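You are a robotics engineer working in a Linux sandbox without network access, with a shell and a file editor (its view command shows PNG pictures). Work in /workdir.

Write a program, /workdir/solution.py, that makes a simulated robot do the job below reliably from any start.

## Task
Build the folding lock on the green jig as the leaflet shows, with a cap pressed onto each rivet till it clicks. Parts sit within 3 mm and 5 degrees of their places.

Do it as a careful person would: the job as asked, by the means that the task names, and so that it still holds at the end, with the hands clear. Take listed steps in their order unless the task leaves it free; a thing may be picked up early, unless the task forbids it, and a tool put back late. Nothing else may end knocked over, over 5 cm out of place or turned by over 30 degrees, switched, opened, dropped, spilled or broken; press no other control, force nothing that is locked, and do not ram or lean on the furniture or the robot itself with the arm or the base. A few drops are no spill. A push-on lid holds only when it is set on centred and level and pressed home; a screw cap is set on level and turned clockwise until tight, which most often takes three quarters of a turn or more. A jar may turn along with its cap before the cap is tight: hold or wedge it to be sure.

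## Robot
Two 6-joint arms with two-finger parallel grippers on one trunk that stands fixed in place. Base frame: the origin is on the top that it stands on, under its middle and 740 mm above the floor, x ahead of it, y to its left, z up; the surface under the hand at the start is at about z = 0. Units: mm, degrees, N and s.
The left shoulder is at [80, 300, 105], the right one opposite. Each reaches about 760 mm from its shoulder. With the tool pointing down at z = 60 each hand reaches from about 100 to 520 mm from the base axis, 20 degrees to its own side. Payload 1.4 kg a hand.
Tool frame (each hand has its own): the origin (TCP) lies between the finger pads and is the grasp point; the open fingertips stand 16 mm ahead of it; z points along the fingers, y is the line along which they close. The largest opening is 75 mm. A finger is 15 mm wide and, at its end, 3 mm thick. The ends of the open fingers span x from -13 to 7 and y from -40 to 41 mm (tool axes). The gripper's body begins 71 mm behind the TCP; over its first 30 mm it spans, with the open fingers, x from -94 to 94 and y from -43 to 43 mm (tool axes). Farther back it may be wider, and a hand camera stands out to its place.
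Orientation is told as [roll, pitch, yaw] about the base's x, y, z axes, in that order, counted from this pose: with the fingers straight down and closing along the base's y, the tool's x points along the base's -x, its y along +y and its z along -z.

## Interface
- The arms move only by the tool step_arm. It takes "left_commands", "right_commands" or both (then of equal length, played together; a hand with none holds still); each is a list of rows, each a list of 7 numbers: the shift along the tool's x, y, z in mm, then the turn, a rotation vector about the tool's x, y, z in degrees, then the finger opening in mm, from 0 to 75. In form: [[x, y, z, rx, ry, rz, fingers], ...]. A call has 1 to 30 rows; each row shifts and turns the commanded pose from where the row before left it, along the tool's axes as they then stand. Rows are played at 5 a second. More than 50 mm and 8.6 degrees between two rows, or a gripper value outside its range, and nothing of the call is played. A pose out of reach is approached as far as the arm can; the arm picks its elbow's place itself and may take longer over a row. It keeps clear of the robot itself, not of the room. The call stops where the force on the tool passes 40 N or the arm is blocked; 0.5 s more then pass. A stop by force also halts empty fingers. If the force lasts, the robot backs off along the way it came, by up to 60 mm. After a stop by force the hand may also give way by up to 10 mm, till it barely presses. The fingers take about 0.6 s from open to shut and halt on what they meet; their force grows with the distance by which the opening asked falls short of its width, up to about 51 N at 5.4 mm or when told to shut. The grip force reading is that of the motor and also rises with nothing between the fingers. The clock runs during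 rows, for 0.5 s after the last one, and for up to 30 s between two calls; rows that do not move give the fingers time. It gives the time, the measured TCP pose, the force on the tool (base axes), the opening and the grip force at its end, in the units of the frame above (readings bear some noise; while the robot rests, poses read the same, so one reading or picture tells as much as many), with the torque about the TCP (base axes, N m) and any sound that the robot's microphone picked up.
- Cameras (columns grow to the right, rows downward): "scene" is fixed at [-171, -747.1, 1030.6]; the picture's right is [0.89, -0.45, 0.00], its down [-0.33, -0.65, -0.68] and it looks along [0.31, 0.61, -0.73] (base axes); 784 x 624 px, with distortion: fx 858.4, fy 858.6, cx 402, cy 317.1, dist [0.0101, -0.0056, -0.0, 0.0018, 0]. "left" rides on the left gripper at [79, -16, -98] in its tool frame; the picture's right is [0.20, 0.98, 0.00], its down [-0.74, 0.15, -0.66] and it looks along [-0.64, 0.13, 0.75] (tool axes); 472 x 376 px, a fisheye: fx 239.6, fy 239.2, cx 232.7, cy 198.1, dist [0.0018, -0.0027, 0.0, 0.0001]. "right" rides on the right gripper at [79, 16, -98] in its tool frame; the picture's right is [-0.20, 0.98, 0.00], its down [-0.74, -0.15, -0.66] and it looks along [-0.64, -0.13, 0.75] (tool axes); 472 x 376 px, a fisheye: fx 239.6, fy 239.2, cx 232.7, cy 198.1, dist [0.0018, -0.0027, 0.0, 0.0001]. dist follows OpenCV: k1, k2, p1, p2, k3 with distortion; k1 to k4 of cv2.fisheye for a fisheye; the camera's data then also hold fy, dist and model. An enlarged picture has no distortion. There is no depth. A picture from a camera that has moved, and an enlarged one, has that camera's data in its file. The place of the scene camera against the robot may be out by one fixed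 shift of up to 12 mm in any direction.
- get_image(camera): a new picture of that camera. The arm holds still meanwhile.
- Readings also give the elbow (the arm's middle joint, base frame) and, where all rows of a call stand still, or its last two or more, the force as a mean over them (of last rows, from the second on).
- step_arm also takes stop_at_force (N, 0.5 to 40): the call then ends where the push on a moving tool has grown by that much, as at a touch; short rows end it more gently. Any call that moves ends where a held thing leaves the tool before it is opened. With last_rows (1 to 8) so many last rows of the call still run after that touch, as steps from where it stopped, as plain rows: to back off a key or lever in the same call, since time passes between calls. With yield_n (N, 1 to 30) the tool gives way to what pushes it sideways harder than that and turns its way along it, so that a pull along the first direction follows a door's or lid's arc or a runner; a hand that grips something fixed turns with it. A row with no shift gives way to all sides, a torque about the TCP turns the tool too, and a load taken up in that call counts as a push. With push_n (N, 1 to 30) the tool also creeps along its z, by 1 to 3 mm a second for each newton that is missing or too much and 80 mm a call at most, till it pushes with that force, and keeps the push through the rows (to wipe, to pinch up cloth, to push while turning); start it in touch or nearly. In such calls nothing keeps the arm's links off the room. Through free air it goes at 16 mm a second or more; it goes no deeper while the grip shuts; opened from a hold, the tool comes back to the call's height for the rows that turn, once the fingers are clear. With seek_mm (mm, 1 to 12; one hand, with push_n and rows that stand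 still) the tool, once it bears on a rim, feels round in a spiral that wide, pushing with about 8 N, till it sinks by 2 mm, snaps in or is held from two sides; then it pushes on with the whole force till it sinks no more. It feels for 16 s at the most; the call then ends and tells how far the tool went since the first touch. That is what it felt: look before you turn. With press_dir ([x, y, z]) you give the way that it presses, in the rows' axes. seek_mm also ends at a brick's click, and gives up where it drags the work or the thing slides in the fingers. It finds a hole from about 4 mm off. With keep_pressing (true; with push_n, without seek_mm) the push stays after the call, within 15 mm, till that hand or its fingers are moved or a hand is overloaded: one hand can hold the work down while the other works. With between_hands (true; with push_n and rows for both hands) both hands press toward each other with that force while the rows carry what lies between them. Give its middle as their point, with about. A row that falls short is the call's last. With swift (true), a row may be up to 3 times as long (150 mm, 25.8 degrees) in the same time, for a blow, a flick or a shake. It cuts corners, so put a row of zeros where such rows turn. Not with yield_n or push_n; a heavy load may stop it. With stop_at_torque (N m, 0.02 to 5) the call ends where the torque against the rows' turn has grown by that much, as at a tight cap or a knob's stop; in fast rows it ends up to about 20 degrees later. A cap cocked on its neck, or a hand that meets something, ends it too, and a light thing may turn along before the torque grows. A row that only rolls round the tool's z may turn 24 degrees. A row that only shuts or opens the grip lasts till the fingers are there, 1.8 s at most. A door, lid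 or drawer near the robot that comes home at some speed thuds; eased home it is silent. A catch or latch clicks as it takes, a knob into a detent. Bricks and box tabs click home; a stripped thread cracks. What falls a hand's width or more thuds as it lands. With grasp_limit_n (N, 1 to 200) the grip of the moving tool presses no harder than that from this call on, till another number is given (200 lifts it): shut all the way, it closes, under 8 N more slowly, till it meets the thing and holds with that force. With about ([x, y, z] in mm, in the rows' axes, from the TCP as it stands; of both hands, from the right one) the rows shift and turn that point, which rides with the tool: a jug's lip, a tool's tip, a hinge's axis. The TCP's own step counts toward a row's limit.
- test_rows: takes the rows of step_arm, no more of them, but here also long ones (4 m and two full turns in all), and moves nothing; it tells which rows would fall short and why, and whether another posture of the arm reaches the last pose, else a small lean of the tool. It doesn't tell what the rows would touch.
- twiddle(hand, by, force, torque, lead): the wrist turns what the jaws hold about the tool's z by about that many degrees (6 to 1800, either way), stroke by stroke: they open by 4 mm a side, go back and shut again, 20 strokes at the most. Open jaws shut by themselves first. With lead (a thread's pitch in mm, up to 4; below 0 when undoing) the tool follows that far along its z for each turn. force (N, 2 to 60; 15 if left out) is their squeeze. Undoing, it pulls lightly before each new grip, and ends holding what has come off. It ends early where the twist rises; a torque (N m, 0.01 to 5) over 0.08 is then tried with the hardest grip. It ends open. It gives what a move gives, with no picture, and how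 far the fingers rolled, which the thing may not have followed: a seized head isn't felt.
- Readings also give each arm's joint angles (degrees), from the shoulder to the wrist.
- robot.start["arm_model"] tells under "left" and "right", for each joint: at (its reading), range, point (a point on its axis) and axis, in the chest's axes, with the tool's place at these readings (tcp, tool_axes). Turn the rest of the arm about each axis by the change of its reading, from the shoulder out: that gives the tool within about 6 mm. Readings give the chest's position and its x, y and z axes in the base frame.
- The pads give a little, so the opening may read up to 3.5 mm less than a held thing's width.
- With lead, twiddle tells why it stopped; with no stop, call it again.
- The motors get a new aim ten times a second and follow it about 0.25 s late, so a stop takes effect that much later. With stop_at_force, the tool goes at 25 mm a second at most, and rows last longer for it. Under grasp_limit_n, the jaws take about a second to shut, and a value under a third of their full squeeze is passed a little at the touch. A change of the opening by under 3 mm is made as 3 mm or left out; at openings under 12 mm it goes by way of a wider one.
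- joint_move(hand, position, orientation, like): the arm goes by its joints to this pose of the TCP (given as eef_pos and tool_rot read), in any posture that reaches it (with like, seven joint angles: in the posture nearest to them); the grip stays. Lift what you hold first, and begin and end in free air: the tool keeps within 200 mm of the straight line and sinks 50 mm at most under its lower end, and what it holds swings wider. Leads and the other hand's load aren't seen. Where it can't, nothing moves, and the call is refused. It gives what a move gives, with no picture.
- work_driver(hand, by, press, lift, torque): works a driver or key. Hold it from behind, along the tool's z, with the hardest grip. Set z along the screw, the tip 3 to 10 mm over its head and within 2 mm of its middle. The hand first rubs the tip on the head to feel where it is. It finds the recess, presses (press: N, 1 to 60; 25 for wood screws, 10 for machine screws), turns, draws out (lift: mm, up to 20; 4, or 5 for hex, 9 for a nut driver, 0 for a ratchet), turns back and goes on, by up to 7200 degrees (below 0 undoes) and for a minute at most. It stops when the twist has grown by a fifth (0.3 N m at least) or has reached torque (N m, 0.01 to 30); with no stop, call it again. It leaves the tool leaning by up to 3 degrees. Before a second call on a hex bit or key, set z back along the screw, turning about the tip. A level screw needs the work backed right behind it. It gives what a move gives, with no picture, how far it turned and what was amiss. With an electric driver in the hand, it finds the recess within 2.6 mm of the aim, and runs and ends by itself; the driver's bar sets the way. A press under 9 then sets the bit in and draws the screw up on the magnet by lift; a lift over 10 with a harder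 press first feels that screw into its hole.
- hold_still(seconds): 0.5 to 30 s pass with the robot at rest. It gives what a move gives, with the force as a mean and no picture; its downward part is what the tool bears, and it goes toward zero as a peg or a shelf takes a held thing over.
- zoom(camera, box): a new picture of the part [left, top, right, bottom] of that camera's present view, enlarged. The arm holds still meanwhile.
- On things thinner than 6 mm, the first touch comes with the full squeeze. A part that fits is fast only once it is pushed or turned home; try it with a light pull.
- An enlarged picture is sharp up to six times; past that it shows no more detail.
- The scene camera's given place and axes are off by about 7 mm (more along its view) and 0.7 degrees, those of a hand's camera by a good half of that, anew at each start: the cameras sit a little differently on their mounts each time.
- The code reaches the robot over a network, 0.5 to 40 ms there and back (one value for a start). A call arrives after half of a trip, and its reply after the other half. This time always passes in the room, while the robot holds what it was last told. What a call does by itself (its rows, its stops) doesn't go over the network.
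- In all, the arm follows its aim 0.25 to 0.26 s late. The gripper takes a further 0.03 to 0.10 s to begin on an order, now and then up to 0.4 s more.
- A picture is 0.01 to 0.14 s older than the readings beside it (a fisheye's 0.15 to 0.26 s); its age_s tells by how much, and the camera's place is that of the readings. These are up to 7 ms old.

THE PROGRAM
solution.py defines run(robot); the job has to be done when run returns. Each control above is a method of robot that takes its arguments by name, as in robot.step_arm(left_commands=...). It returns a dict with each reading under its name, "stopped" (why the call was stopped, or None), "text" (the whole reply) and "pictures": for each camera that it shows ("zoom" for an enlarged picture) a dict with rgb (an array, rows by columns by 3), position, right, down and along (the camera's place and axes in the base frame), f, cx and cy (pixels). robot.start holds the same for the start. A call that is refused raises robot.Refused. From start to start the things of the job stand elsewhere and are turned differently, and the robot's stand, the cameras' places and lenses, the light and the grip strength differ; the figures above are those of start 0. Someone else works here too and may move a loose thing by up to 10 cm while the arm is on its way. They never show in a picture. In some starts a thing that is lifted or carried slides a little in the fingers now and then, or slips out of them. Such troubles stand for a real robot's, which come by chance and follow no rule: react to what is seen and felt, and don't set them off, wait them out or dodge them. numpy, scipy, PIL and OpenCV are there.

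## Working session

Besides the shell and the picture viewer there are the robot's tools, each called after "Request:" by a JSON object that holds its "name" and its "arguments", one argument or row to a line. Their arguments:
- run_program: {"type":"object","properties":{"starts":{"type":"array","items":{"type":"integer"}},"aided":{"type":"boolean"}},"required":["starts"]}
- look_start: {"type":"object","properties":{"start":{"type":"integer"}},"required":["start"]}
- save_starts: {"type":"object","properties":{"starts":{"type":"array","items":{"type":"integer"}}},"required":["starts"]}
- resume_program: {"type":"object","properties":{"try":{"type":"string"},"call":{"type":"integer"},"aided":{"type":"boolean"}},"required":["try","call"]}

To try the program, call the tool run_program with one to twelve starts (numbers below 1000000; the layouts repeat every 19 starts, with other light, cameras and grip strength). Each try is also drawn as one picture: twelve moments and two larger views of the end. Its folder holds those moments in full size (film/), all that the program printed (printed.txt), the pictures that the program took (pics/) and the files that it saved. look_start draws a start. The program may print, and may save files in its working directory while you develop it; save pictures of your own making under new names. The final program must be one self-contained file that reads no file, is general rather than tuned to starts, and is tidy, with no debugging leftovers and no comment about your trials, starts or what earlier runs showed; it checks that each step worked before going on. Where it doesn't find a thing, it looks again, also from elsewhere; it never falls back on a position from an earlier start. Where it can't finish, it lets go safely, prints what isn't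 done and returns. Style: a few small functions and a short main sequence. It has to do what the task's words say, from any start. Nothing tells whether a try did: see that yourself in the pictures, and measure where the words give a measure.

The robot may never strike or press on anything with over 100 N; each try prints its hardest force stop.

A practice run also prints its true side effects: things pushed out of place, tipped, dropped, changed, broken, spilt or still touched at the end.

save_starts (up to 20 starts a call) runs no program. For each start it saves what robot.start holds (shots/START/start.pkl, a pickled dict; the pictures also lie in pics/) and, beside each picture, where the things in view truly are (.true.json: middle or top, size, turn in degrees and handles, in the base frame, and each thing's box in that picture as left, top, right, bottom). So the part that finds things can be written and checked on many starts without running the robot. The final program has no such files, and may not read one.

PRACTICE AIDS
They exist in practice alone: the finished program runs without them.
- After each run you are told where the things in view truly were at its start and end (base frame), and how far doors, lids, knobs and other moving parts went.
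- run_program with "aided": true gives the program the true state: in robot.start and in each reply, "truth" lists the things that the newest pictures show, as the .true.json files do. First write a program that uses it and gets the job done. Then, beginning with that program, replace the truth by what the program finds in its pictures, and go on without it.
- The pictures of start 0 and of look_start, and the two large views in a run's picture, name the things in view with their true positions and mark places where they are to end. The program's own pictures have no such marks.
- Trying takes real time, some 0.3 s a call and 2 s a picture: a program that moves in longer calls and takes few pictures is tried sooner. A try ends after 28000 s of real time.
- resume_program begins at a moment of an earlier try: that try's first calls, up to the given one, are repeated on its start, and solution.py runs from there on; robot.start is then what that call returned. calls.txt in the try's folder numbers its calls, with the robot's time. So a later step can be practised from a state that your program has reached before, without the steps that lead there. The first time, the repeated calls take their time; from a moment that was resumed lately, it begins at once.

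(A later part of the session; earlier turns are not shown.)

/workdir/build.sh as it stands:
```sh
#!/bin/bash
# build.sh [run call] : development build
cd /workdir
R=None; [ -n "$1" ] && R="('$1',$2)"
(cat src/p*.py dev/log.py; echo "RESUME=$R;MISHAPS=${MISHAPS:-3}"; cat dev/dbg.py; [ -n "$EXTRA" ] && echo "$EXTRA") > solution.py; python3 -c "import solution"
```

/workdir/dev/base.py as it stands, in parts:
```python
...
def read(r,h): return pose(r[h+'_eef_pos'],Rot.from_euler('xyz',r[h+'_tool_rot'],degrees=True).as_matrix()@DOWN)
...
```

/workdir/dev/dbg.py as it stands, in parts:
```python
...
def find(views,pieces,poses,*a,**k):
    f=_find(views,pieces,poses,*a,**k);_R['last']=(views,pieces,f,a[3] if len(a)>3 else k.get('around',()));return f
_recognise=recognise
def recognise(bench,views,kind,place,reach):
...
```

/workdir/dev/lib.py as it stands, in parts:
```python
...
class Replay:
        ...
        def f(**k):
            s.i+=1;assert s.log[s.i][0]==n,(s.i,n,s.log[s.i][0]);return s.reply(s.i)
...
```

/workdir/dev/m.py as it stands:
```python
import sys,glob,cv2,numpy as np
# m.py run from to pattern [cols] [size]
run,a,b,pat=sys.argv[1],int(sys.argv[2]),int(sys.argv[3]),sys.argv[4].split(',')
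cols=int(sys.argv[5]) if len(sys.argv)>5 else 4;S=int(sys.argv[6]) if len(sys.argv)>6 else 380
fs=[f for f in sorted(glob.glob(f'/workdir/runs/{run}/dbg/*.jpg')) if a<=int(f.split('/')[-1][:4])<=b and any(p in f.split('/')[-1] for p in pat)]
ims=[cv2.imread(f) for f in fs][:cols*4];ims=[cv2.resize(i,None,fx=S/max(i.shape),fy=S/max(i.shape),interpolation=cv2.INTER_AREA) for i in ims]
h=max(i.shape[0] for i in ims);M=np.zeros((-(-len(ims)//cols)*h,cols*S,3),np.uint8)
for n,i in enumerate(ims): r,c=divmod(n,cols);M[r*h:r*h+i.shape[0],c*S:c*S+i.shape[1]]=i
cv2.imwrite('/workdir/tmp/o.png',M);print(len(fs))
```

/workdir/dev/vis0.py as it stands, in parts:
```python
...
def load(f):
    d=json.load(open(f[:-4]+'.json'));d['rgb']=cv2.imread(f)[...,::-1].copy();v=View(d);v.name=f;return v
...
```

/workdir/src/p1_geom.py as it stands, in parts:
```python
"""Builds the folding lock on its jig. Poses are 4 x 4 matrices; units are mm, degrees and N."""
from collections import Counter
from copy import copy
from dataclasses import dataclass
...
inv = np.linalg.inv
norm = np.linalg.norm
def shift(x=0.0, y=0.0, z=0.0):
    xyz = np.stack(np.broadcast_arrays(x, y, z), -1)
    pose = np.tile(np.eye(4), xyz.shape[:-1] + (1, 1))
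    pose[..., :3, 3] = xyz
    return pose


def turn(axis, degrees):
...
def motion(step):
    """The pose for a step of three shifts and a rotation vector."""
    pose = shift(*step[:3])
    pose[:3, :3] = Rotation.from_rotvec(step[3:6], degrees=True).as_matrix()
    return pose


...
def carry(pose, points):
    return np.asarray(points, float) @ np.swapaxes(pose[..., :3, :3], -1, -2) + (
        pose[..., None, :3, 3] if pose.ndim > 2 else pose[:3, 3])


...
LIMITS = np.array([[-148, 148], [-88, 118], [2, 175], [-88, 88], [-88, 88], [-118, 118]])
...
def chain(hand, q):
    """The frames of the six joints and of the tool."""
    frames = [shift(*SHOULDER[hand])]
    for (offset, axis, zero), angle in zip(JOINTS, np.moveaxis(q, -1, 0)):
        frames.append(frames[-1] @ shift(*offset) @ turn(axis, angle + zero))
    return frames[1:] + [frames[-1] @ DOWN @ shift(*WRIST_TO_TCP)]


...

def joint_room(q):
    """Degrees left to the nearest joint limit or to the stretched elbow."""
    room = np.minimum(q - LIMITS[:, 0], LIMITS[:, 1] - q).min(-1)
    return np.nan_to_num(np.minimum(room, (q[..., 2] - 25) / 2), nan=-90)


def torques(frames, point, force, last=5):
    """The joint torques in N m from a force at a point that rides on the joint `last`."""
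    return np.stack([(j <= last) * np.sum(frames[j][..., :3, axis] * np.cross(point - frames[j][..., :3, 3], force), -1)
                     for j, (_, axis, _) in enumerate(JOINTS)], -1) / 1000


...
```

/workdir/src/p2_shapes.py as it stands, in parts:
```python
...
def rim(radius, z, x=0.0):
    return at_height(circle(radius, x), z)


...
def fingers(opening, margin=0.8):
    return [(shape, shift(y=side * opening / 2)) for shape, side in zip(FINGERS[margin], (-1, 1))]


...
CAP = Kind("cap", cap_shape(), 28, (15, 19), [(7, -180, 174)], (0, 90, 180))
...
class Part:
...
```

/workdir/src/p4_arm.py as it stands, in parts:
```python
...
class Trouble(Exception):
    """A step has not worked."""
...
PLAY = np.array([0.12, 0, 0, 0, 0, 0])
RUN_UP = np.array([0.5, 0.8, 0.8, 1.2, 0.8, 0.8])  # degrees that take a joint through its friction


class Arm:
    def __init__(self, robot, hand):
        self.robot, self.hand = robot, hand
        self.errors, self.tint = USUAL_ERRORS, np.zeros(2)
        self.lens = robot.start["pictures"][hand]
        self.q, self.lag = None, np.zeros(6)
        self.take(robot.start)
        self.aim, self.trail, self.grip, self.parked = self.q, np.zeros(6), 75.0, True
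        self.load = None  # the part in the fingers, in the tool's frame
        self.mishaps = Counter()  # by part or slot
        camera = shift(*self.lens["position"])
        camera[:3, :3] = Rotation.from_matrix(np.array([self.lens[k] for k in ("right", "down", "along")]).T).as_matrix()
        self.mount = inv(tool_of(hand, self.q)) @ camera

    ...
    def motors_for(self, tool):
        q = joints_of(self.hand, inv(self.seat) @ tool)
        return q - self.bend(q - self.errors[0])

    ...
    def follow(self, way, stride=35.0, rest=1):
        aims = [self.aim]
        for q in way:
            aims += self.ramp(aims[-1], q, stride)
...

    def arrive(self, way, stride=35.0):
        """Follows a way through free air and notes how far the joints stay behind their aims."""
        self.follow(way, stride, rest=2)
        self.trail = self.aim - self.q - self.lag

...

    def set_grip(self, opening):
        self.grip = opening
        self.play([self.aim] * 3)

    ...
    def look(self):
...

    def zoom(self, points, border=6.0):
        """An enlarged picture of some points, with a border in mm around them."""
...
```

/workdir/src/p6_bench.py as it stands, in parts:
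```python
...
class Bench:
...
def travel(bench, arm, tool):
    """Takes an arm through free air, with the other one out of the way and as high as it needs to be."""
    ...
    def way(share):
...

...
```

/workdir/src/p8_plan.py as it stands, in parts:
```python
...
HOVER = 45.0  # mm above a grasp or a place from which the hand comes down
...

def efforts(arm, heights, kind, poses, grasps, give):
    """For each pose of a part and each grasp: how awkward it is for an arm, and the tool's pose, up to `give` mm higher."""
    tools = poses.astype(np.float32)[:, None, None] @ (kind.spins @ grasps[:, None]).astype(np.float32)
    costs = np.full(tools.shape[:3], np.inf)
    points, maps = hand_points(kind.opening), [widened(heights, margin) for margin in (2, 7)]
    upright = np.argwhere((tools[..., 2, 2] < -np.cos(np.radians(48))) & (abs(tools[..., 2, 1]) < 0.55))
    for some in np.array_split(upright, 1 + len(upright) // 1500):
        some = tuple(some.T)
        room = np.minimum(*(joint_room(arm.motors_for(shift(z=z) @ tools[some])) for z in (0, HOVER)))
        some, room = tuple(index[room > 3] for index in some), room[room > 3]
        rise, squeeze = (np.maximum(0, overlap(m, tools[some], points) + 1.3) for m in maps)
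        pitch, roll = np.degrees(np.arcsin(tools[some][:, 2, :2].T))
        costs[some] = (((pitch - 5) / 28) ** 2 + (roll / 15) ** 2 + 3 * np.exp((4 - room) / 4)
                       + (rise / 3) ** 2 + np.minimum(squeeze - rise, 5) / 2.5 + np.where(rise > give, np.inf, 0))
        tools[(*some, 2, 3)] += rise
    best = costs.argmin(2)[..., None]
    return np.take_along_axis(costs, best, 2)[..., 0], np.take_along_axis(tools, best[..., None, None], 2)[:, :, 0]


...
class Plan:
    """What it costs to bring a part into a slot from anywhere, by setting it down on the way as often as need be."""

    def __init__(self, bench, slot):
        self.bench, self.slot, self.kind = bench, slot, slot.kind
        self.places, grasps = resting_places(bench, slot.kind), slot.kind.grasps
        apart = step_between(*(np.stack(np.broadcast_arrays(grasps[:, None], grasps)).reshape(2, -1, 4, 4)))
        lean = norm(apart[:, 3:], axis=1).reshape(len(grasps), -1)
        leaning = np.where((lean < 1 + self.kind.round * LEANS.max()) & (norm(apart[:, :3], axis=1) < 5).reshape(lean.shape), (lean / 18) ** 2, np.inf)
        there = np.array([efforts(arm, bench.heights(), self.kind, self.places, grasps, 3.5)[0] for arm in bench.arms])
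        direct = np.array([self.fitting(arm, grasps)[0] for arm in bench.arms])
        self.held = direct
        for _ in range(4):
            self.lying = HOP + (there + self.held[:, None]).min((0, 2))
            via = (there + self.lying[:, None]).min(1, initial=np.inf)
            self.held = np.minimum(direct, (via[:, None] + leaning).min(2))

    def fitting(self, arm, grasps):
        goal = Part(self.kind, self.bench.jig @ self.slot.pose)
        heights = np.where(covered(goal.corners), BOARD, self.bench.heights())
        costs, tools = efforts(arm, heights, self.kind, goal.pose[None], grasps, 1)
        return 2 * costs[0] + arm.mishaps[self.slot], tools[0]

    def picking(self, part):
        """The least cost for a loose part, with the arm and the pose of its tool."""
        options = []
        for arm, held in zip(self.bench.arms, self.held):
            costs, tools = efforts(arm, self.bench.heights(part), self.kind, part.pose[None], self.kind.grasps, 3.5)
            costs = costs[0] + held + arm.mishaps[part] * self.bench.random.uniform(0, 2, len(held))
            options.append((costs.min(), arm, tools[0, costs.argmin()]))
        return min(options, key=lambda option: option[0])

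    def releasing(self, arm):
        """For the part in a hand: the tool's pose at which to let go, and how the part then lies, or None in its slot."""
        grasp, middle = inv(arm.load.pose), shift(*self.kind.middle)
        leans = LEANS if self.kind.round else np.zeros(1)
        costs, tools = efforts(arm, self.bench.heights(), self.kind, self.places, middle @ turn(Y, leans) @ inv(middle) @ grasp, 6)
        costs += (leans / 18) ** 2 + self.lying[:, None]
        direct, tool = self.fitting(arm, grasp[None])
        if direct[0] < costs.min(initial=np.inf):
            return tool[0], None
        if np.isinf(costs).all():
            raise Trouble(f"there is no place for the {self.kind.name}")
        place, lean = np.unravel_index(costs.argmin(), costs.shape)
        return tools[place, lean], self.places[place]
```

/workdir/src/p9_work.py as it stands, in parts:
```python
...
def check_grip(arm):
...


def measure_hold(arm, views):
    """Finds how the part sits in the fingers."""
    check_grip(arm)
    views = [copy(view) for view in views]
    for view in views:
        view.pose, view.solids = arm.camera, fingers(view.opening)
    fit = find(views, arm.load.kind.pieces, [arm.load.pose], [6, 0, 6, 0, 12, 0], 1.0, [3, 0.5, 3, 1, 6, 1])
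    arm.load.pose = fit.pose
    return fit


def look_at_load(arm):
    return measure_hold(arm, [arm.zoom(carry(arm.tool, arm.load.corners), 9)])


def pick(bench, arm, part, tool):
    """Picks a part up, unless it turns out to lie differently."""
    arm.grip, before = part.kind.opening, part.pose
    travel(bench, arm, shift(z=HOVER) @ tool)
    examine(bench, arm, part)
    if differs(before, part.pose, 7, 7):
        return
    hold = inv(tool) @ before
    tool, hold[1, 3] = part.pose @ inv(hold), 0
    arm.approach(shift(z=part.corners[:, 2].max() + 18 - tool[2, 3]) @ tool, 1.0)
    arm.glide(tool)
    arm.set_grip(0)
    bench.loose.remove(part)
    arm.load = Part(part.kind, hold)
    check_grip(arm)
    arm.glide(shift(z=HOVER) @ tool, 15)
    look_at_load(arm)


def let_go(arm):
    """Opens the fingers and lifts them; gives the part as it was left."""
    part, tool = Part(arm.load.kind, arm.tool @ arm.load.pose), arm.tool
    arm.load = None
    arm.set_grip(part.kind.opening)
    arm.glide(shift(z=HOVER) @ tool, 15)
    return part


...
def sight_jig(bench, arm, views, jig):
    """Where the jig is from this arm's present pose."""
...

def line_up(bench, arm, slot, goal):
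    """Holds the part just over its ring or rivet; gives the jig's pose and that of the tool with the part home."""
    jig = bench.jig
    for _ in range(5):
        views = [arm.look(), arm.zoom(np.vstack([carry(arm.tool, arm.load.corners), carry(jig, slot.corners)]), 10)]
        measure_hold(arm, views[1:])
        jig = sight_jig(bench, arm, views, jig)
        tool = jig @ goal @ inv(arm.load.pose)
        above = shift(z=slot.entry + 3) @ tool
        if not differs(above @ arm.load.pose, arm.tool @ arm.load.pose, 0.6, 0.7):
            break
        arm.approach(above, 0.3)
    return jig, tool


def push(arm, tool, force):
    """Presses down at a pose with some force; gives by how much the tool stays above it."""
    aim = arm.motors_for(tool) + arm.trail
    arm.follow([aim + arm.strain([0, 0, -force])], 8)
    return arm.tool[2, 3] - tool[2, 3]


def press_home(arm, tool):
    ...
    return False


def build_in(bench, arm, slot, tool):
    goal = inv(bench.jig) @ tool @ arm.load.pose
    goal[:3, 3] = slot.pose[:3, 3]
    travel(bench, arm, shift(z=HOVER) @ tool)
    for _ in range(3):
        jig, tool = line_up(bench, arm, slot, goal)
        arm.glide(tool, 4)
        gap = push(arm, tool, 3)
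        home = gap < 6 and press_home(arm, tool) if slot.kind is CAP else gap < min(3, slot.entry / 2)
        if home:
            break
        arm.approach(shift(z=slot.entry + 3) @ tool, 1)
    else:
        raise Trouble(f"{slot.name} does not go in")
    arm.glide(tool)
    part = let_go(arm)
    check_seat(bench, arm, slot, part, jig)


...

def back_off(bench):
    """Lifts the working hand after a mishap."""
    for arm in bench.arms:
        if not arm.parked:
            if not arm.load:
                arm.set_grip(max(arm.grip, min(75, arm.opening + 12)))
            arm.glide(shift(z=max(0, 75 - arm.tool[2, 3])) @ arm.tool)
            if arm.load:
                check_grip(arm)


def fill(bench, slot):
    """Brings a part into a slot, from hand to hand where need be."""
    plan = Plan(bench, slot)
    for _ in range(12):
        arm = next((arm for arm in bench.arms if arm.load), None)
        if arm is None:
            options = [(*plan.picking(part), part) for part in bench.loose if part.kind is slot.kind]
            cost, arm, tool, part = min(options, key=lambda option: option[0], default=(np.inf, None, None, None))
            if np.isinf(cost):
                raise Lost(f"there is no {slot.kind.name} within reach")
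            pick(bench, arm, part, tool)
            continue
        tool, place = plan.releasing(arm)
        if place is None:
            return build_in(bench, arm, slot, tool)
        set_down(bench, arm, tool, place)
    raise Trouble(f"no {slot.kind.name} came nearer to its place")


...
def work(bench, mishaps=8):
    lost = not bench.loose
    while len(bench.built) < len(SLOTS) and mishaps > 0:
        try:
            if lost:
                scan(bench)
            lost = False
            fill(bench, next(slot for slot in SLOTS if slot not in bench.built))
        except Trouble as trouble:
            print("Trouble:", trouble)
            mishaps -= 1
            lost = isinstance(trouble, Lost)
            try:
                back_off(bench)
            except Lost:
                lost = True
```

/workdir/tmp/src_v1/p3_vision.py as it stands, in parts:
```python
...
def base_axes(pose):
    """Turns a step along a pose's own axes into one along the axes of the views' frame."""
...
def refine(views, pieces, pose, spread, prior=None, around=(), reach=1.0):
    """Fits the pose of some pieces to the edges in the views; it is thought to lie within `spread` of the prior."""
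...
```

View /workdir/tmp/o.png

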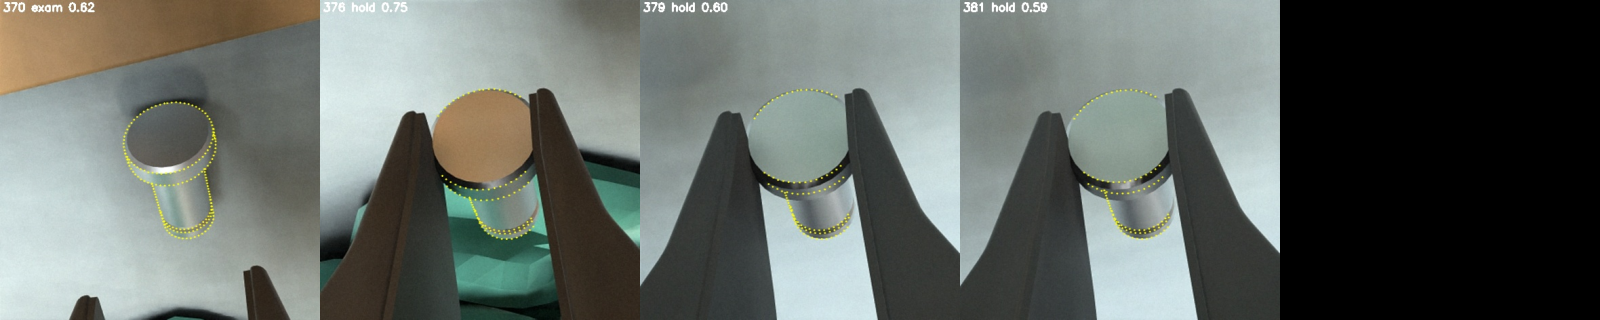

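```bash
cd /workdir; python3 dev/m.py 017_start39 459 580 hold,exam 6 266; cat > dev/s25.py <<'E'
exec(open('dev/lib.py').read())
for q in ([99.92,-8.85,131.,68.3,-13.5,80.15],[101.58,-9.66,129.03,71.6,-14.78,78.22],[96.23,-4.85,139.57,51.49,-30.06,67.51],[100.07,-9.42,135.66,59.79,-32.7,70.65]):
    F=chain('right',np.array(q));print([f[:3,3].round() for f in F[2:]],'back of body',carry(F[-1],[-94,0,-90]),carry(F[-1],[94,0,-90]))
E
python3 dev/s25.py
```

```text
17
[array([  64., -320.,  366.]), array([ 22., -85., 286.]), array([ 25., -98., 214.]), array([ 25., -98., 214.]), array([ 110., -118.,   66.])] back of body [  -3.78 -109.96  127.69] [ 177.73 -102.36  176.04]
[array([  65., -324.,  365.]), array([ 16., -86., 297.]), array([  19., -100.,  225.]), array([  19., -100.,  225.]), array([ 109., -119.,   79.])] back of body [  -7.07 -111.46  138.11] [ 173.03 -103.9   191.51]
[array([  60., -302.,  368.]), array([ 37., -87., 238.]), array([ 38., -95., 165.]), array([ 38., -95., 165.]), array([ 159., -112.,   44.])] back of body [ 34.88 -86.12  74.01] [ 191.06 -131.52  168.28]
[array([  64., -323.,  365.]), array([ 23., -93., 269.]), array([  25., -101.,  195.]), array([  25., -101.,  195.]), array([ 152., -106.,   80.])] back of body [ 24.93 -93.81 104.47] [ 180.97 -118.79  206.31]
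```

View /workdir/tmp/o.png

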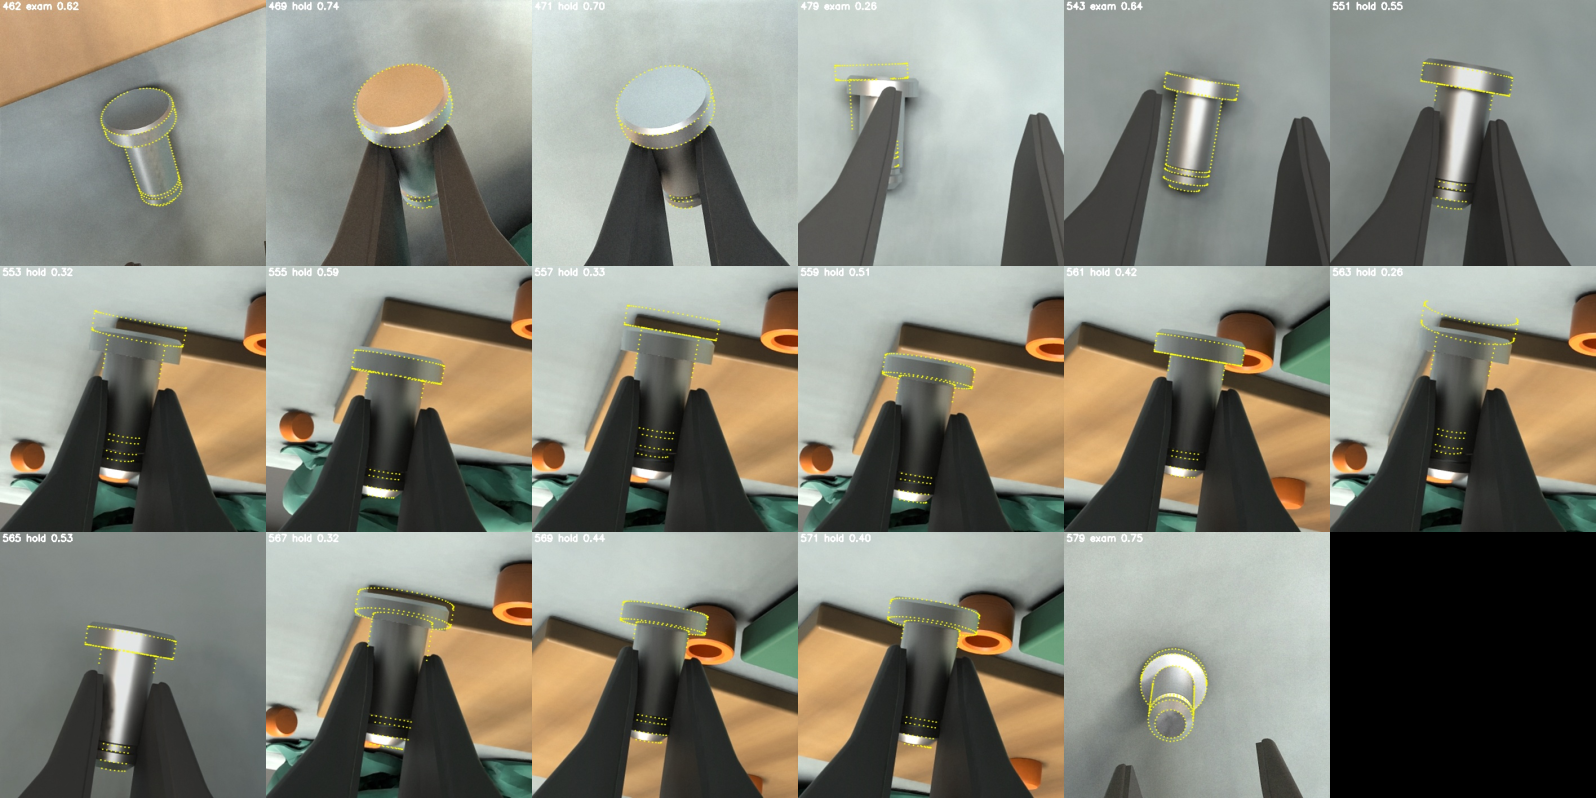

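```bash
cd /workdir; python3 - <<'E'
def sub(f,a,b,n=1):
    s=open(f).read();assert a in s,(f,a);open(f,'w').write(s.replace(a,b,n))
def cut(f,a,b,new):
    s=open(f).read();i=s.index(a);j=s.index(b,i) if b else len(s);open(f,'w').write(s[:i]+new+s[j:])
sub('src/p1_geom.py','from collections import Counter\n','')
cut('src/p1_geom.py','def joint_room','def torques','''def joint_room(hand, q):
    """Degrees left to the nearest joint limit, to the stretched elbow, or till the wrist meets the trunk."""
    wrist = np.min([norm(frame[..., :2, 3], axis=-1) for frame in chain(hand, q)[3:5]], 0)
    room = np.minimum(q - LIMITS[:, 0], LIMITS[:, 1] - q).min(-1)
    return np.nan_to_num(np.min([room, (q[..., 2] - 25) / 2, (wrist - 105) / 4], 0), nan=-90)


''')
sub('src/p6_bench.py','joint_room(q)','joint_room(arm.hand, q)')
f='src/p4_arm.py'
sub(f,"        self.mishaps = Counter()  # by part or slot\n","")
cut(f,'RUN_UP =','\n\nclass Arm','')
cut(f,'    def arrive(','    def set_grip','''    def arrive(self, way):
        """Follows a way through free air and notes how far the joints stay behind their aims."""
        self.follow(way, rest=2)
        self.trail = self.aim - self.q - self.lag

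    def glide(self, tool, stride=8.0):
        """Goes straight to a pose nearby; it may touch something on the way."""
        self.follow([self.motors_for(tool) + self.trail], stride)

    def approach(self, tool, tolerance):
        """Goes to a pose nearby in free air, and corrects its aim until it is well over or under it."""
        for _ in range(4):
            self.glide(tool)
            self.trail = self.trail + 0.7 * (self.motors_for(tool) - self.q - self.lag)
            miss = self.tool[:3, 3] - tool[:3, 3]
            if norm(miss * [1, 1, 0.4]) < tolerance:
                break

''')
s=open('src/p3_vision.py').read().rstrip()+'''


def track(views, pieces, pose, reach, spread, around=()):
    """The fit at a pose that is thought to hold, unless a search within `reach` finds a clearly better one."""
    fit = refine(views, pieces, refine(views, pieces, pose, spread, None, around).pose, spread, pose, around, 0.5)
    if fit.match > 0.6:
        return fit
    moving = np.flatnonzero(reach)
    starts = np.zeros((3 ** len(moving), 6))
    starts[:, moving] = np.indices([3] * len(moving)).reshape(len(moving), -1).T - 1
    poses = [pose @ motion(2 / 3 * step * reach @ base_axes(pose)) for step in starts]
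    other = find(views, pieces, poses, np.divide(reach, 3), 1.0, spread, around, 6)
    return other if other.match > fit.match + 0.1 else fit


'''
open('src/p3_vision.py','w').write(s)

f='src/p8_plan.py'
sub(f,'def efforts(arm, heights, kind, poses, grasps, give):','def efforts(arm, heights, kind, poses, grasps, give, whim):')
sub(f,'joint_room(arm.motors_for','joint_room(arm.hand, arm.motors_for')
sub(f,"+ np.where(rise > give, np.inf, 0))","+ np.where(rise > give, np.inf, whim(len(rise))))")
sub(f,'''    def __init__(self, bench, slot):
        self.bench, self.slot, self.kind = bench, slot, slot.kind
''','''    def __init__(self, bench, slot, failures):
        self.bench, self.slot, self.kind = bench, slot, slot.kind
        self.whim = lambda count: failures * bench.random.exponential(3, count)  # after a failure, try other ways
''')
sub(f,"grasps, 3.5)[0]","grasps, 3.5, self.whim)[0]")
sub(f,"grasps, 1)\n        return 2 * costs[0] + arm.mishaps[self.slot], tools[0]","grasps, 1, self.whim)\n        return 2 * costs[0], tools[0]")
sub(f,"self.kind.grasps, 3.5)\n            costs = costs[0] + held + arm.mishaps[part] * self.bench.random.uniform(0, 2, len(held))","self.kind.grasps, 3.5, self.whim)\n            costs = costs[0] + held")
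sub(f,"@ grasp, 6)","@ grasp, 6, self.whim)")

f='src/p9_work.py'
cut(f,'def measure_hold','def look_at_load','''def squared(hold):
    """Between flat pads a part lies centred, and square to the line along which they close."""
    pitch = np.degrees(np.arctan2(hold[0, 2], hold[2, 2]))
    return shift(hold[0, 3], 0, hold[2, 3]) @ turn(Y, pitch) @ turn(Z, 180 * (hold[1, 1] < 0))


def measure_hold(arm, view):
    """Finds how the part sits in the fingers."""
    check_grip(arm)
    view = copy(view)
    view.pose, view.solids = arm.camera, fingers(view.opening)
    fit = track([view], arm.load.kind.pieces, squared(arm.load.pose), [7, 0, 7, 0, 18, 0], [1.5, 0.4, 1.5, 0.3, 2, 0.5])
    arm.load.pose = fit.pose
    return fit


''')
sub(f,'measure_hold(arm, [arm.zoom(carry(arm.tool, arm.load.corners), 9)])','measure_hold(arm, arm.zoom(carry(arm.tool, arm.load.corners), 9))')
sub(f,"arm.grip, before = part.kind.opening, part.pose","arm.grip, before = 75.0, part.pose")
sub(f,'''    hold = inv(tool) @ before
    tool, hold[1, 3] = part.pose @ inv(hold), 0
''','''    arm.set_grip(part.kind.opening)
    tool = part.pose @ inv(before) @ tool
''')
sub(f,"arm.load = Part(part.kind, hold)","arm.load = Part(part.kind, squared(inv(arm.tool) @ part.pose))")
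cut(f,'def line_up','def push','''def sight_slot(bench, arm, slot, jig):
    """Measures the hold and the jig's pose in the same pictures."""
    views = [arm.look(), arm.zoom(np.vstack([carry(arm.tool, arm.load.corners), carry(jig, slot.corners)]), 10)]
    measure_hold(arm, views[1])
    return sight_jig(bench, arm, views, jig)


''')
cut(f,'def build_in','def back_off','''def insert(arm, slot, tool):
    """Lowers the part onto its place; whether it has gone home."""
    arm.glide(tool, 4)
    gap = push(arm, tool, 3)
    if slot.kind is CAP:
        return gap < 6 and press_home(arm, tool)
    return gap < min(4.5, slot.entry / 2)


def build_in(bench, arm, slot, tool):
    """Lines the part up over its ring or rivet and lowers it, a little to the side each time it has caught on the rim."""
    goal = inv(bench.jig) @ tool @ arm.load.pose
    goal[:3, 3] = slot.pose[:3, 3]
    travel(bench, arm, shift(z=HOVER) @ tool)
    jig, misses = bench.jig, 0
    for _ in range(16):
        jig = sight_slot(bench, arm, slot, jig)
        aside = carry(turn(Z, 137 * misses), [0.9 * (misses > 1), 0, 0])
        tool = shift(*aside) @ jig @ goal @ inv(arm.load.pose)
        above = shift(z=slot.entry + 3) @ tool
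        astray = carry(above, arm.load.corners) - carry(arm.tool, arm.load.corners)
        if norm(astray * [1, 1, 0.3], axis=1).max() < 1.6:
            if insert(arm, slot, tool):
                arm.glide(tool)
                return check_seat(bench, arm, slot, let_go(arm), jig)
            misses += 1
            arm.glide(shift(z=6) @ above)
        arm.approach(above, 0.6)
    raise Trouble(f"{slot.name} does not go in")


def check_seat(bench, arm, slot, part, jig):
    views = [arm.look(), arm.zoom(part.corners, 10)]
    jig = sight_jig(bench, arm, views, jig)
    pose = jig @ slot.pose if slot.kind.round else shift(z=slot.pose[2, 3] + jig[2, 3] - part.pose[2, 3]) @ part.pose
    fit = track(views[1:], part.kind.pieces, pose, [4, 4, 0, 0, 0, 0], [1.5, 1.5, 1, 1, 1, 1])
    bench.built.append(slot)
    return fit, jig


''')
sub(f,'def fill(bench, slot):','def fill(bench, slot, failures):')
sub(f,'Plan(bench, slot)','Plan(bench, slot, failures)')
sub(f,'''    lost = not bench.loose
''','''    lost, failures = not bench.loose, 0
''')
sub(f,'''not in bench.built))
''','''not in bench.built), failures)
            failures = 0
''')
sub(f,"            mishaps -= 1\n","            mishaps, failures = mishaps - 1, failures + 1\n")
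f='dev/dbg.py'
sub(f,'_recognise=recognise','''_track=track
def track(views,pieces,*a,**k):
    f=_track(views,pieces,*a,**k);_R['last']=(views,pieces,f,());return f
_recognise=recognise''')
E
./build.sh
```

```text
(no output)
```

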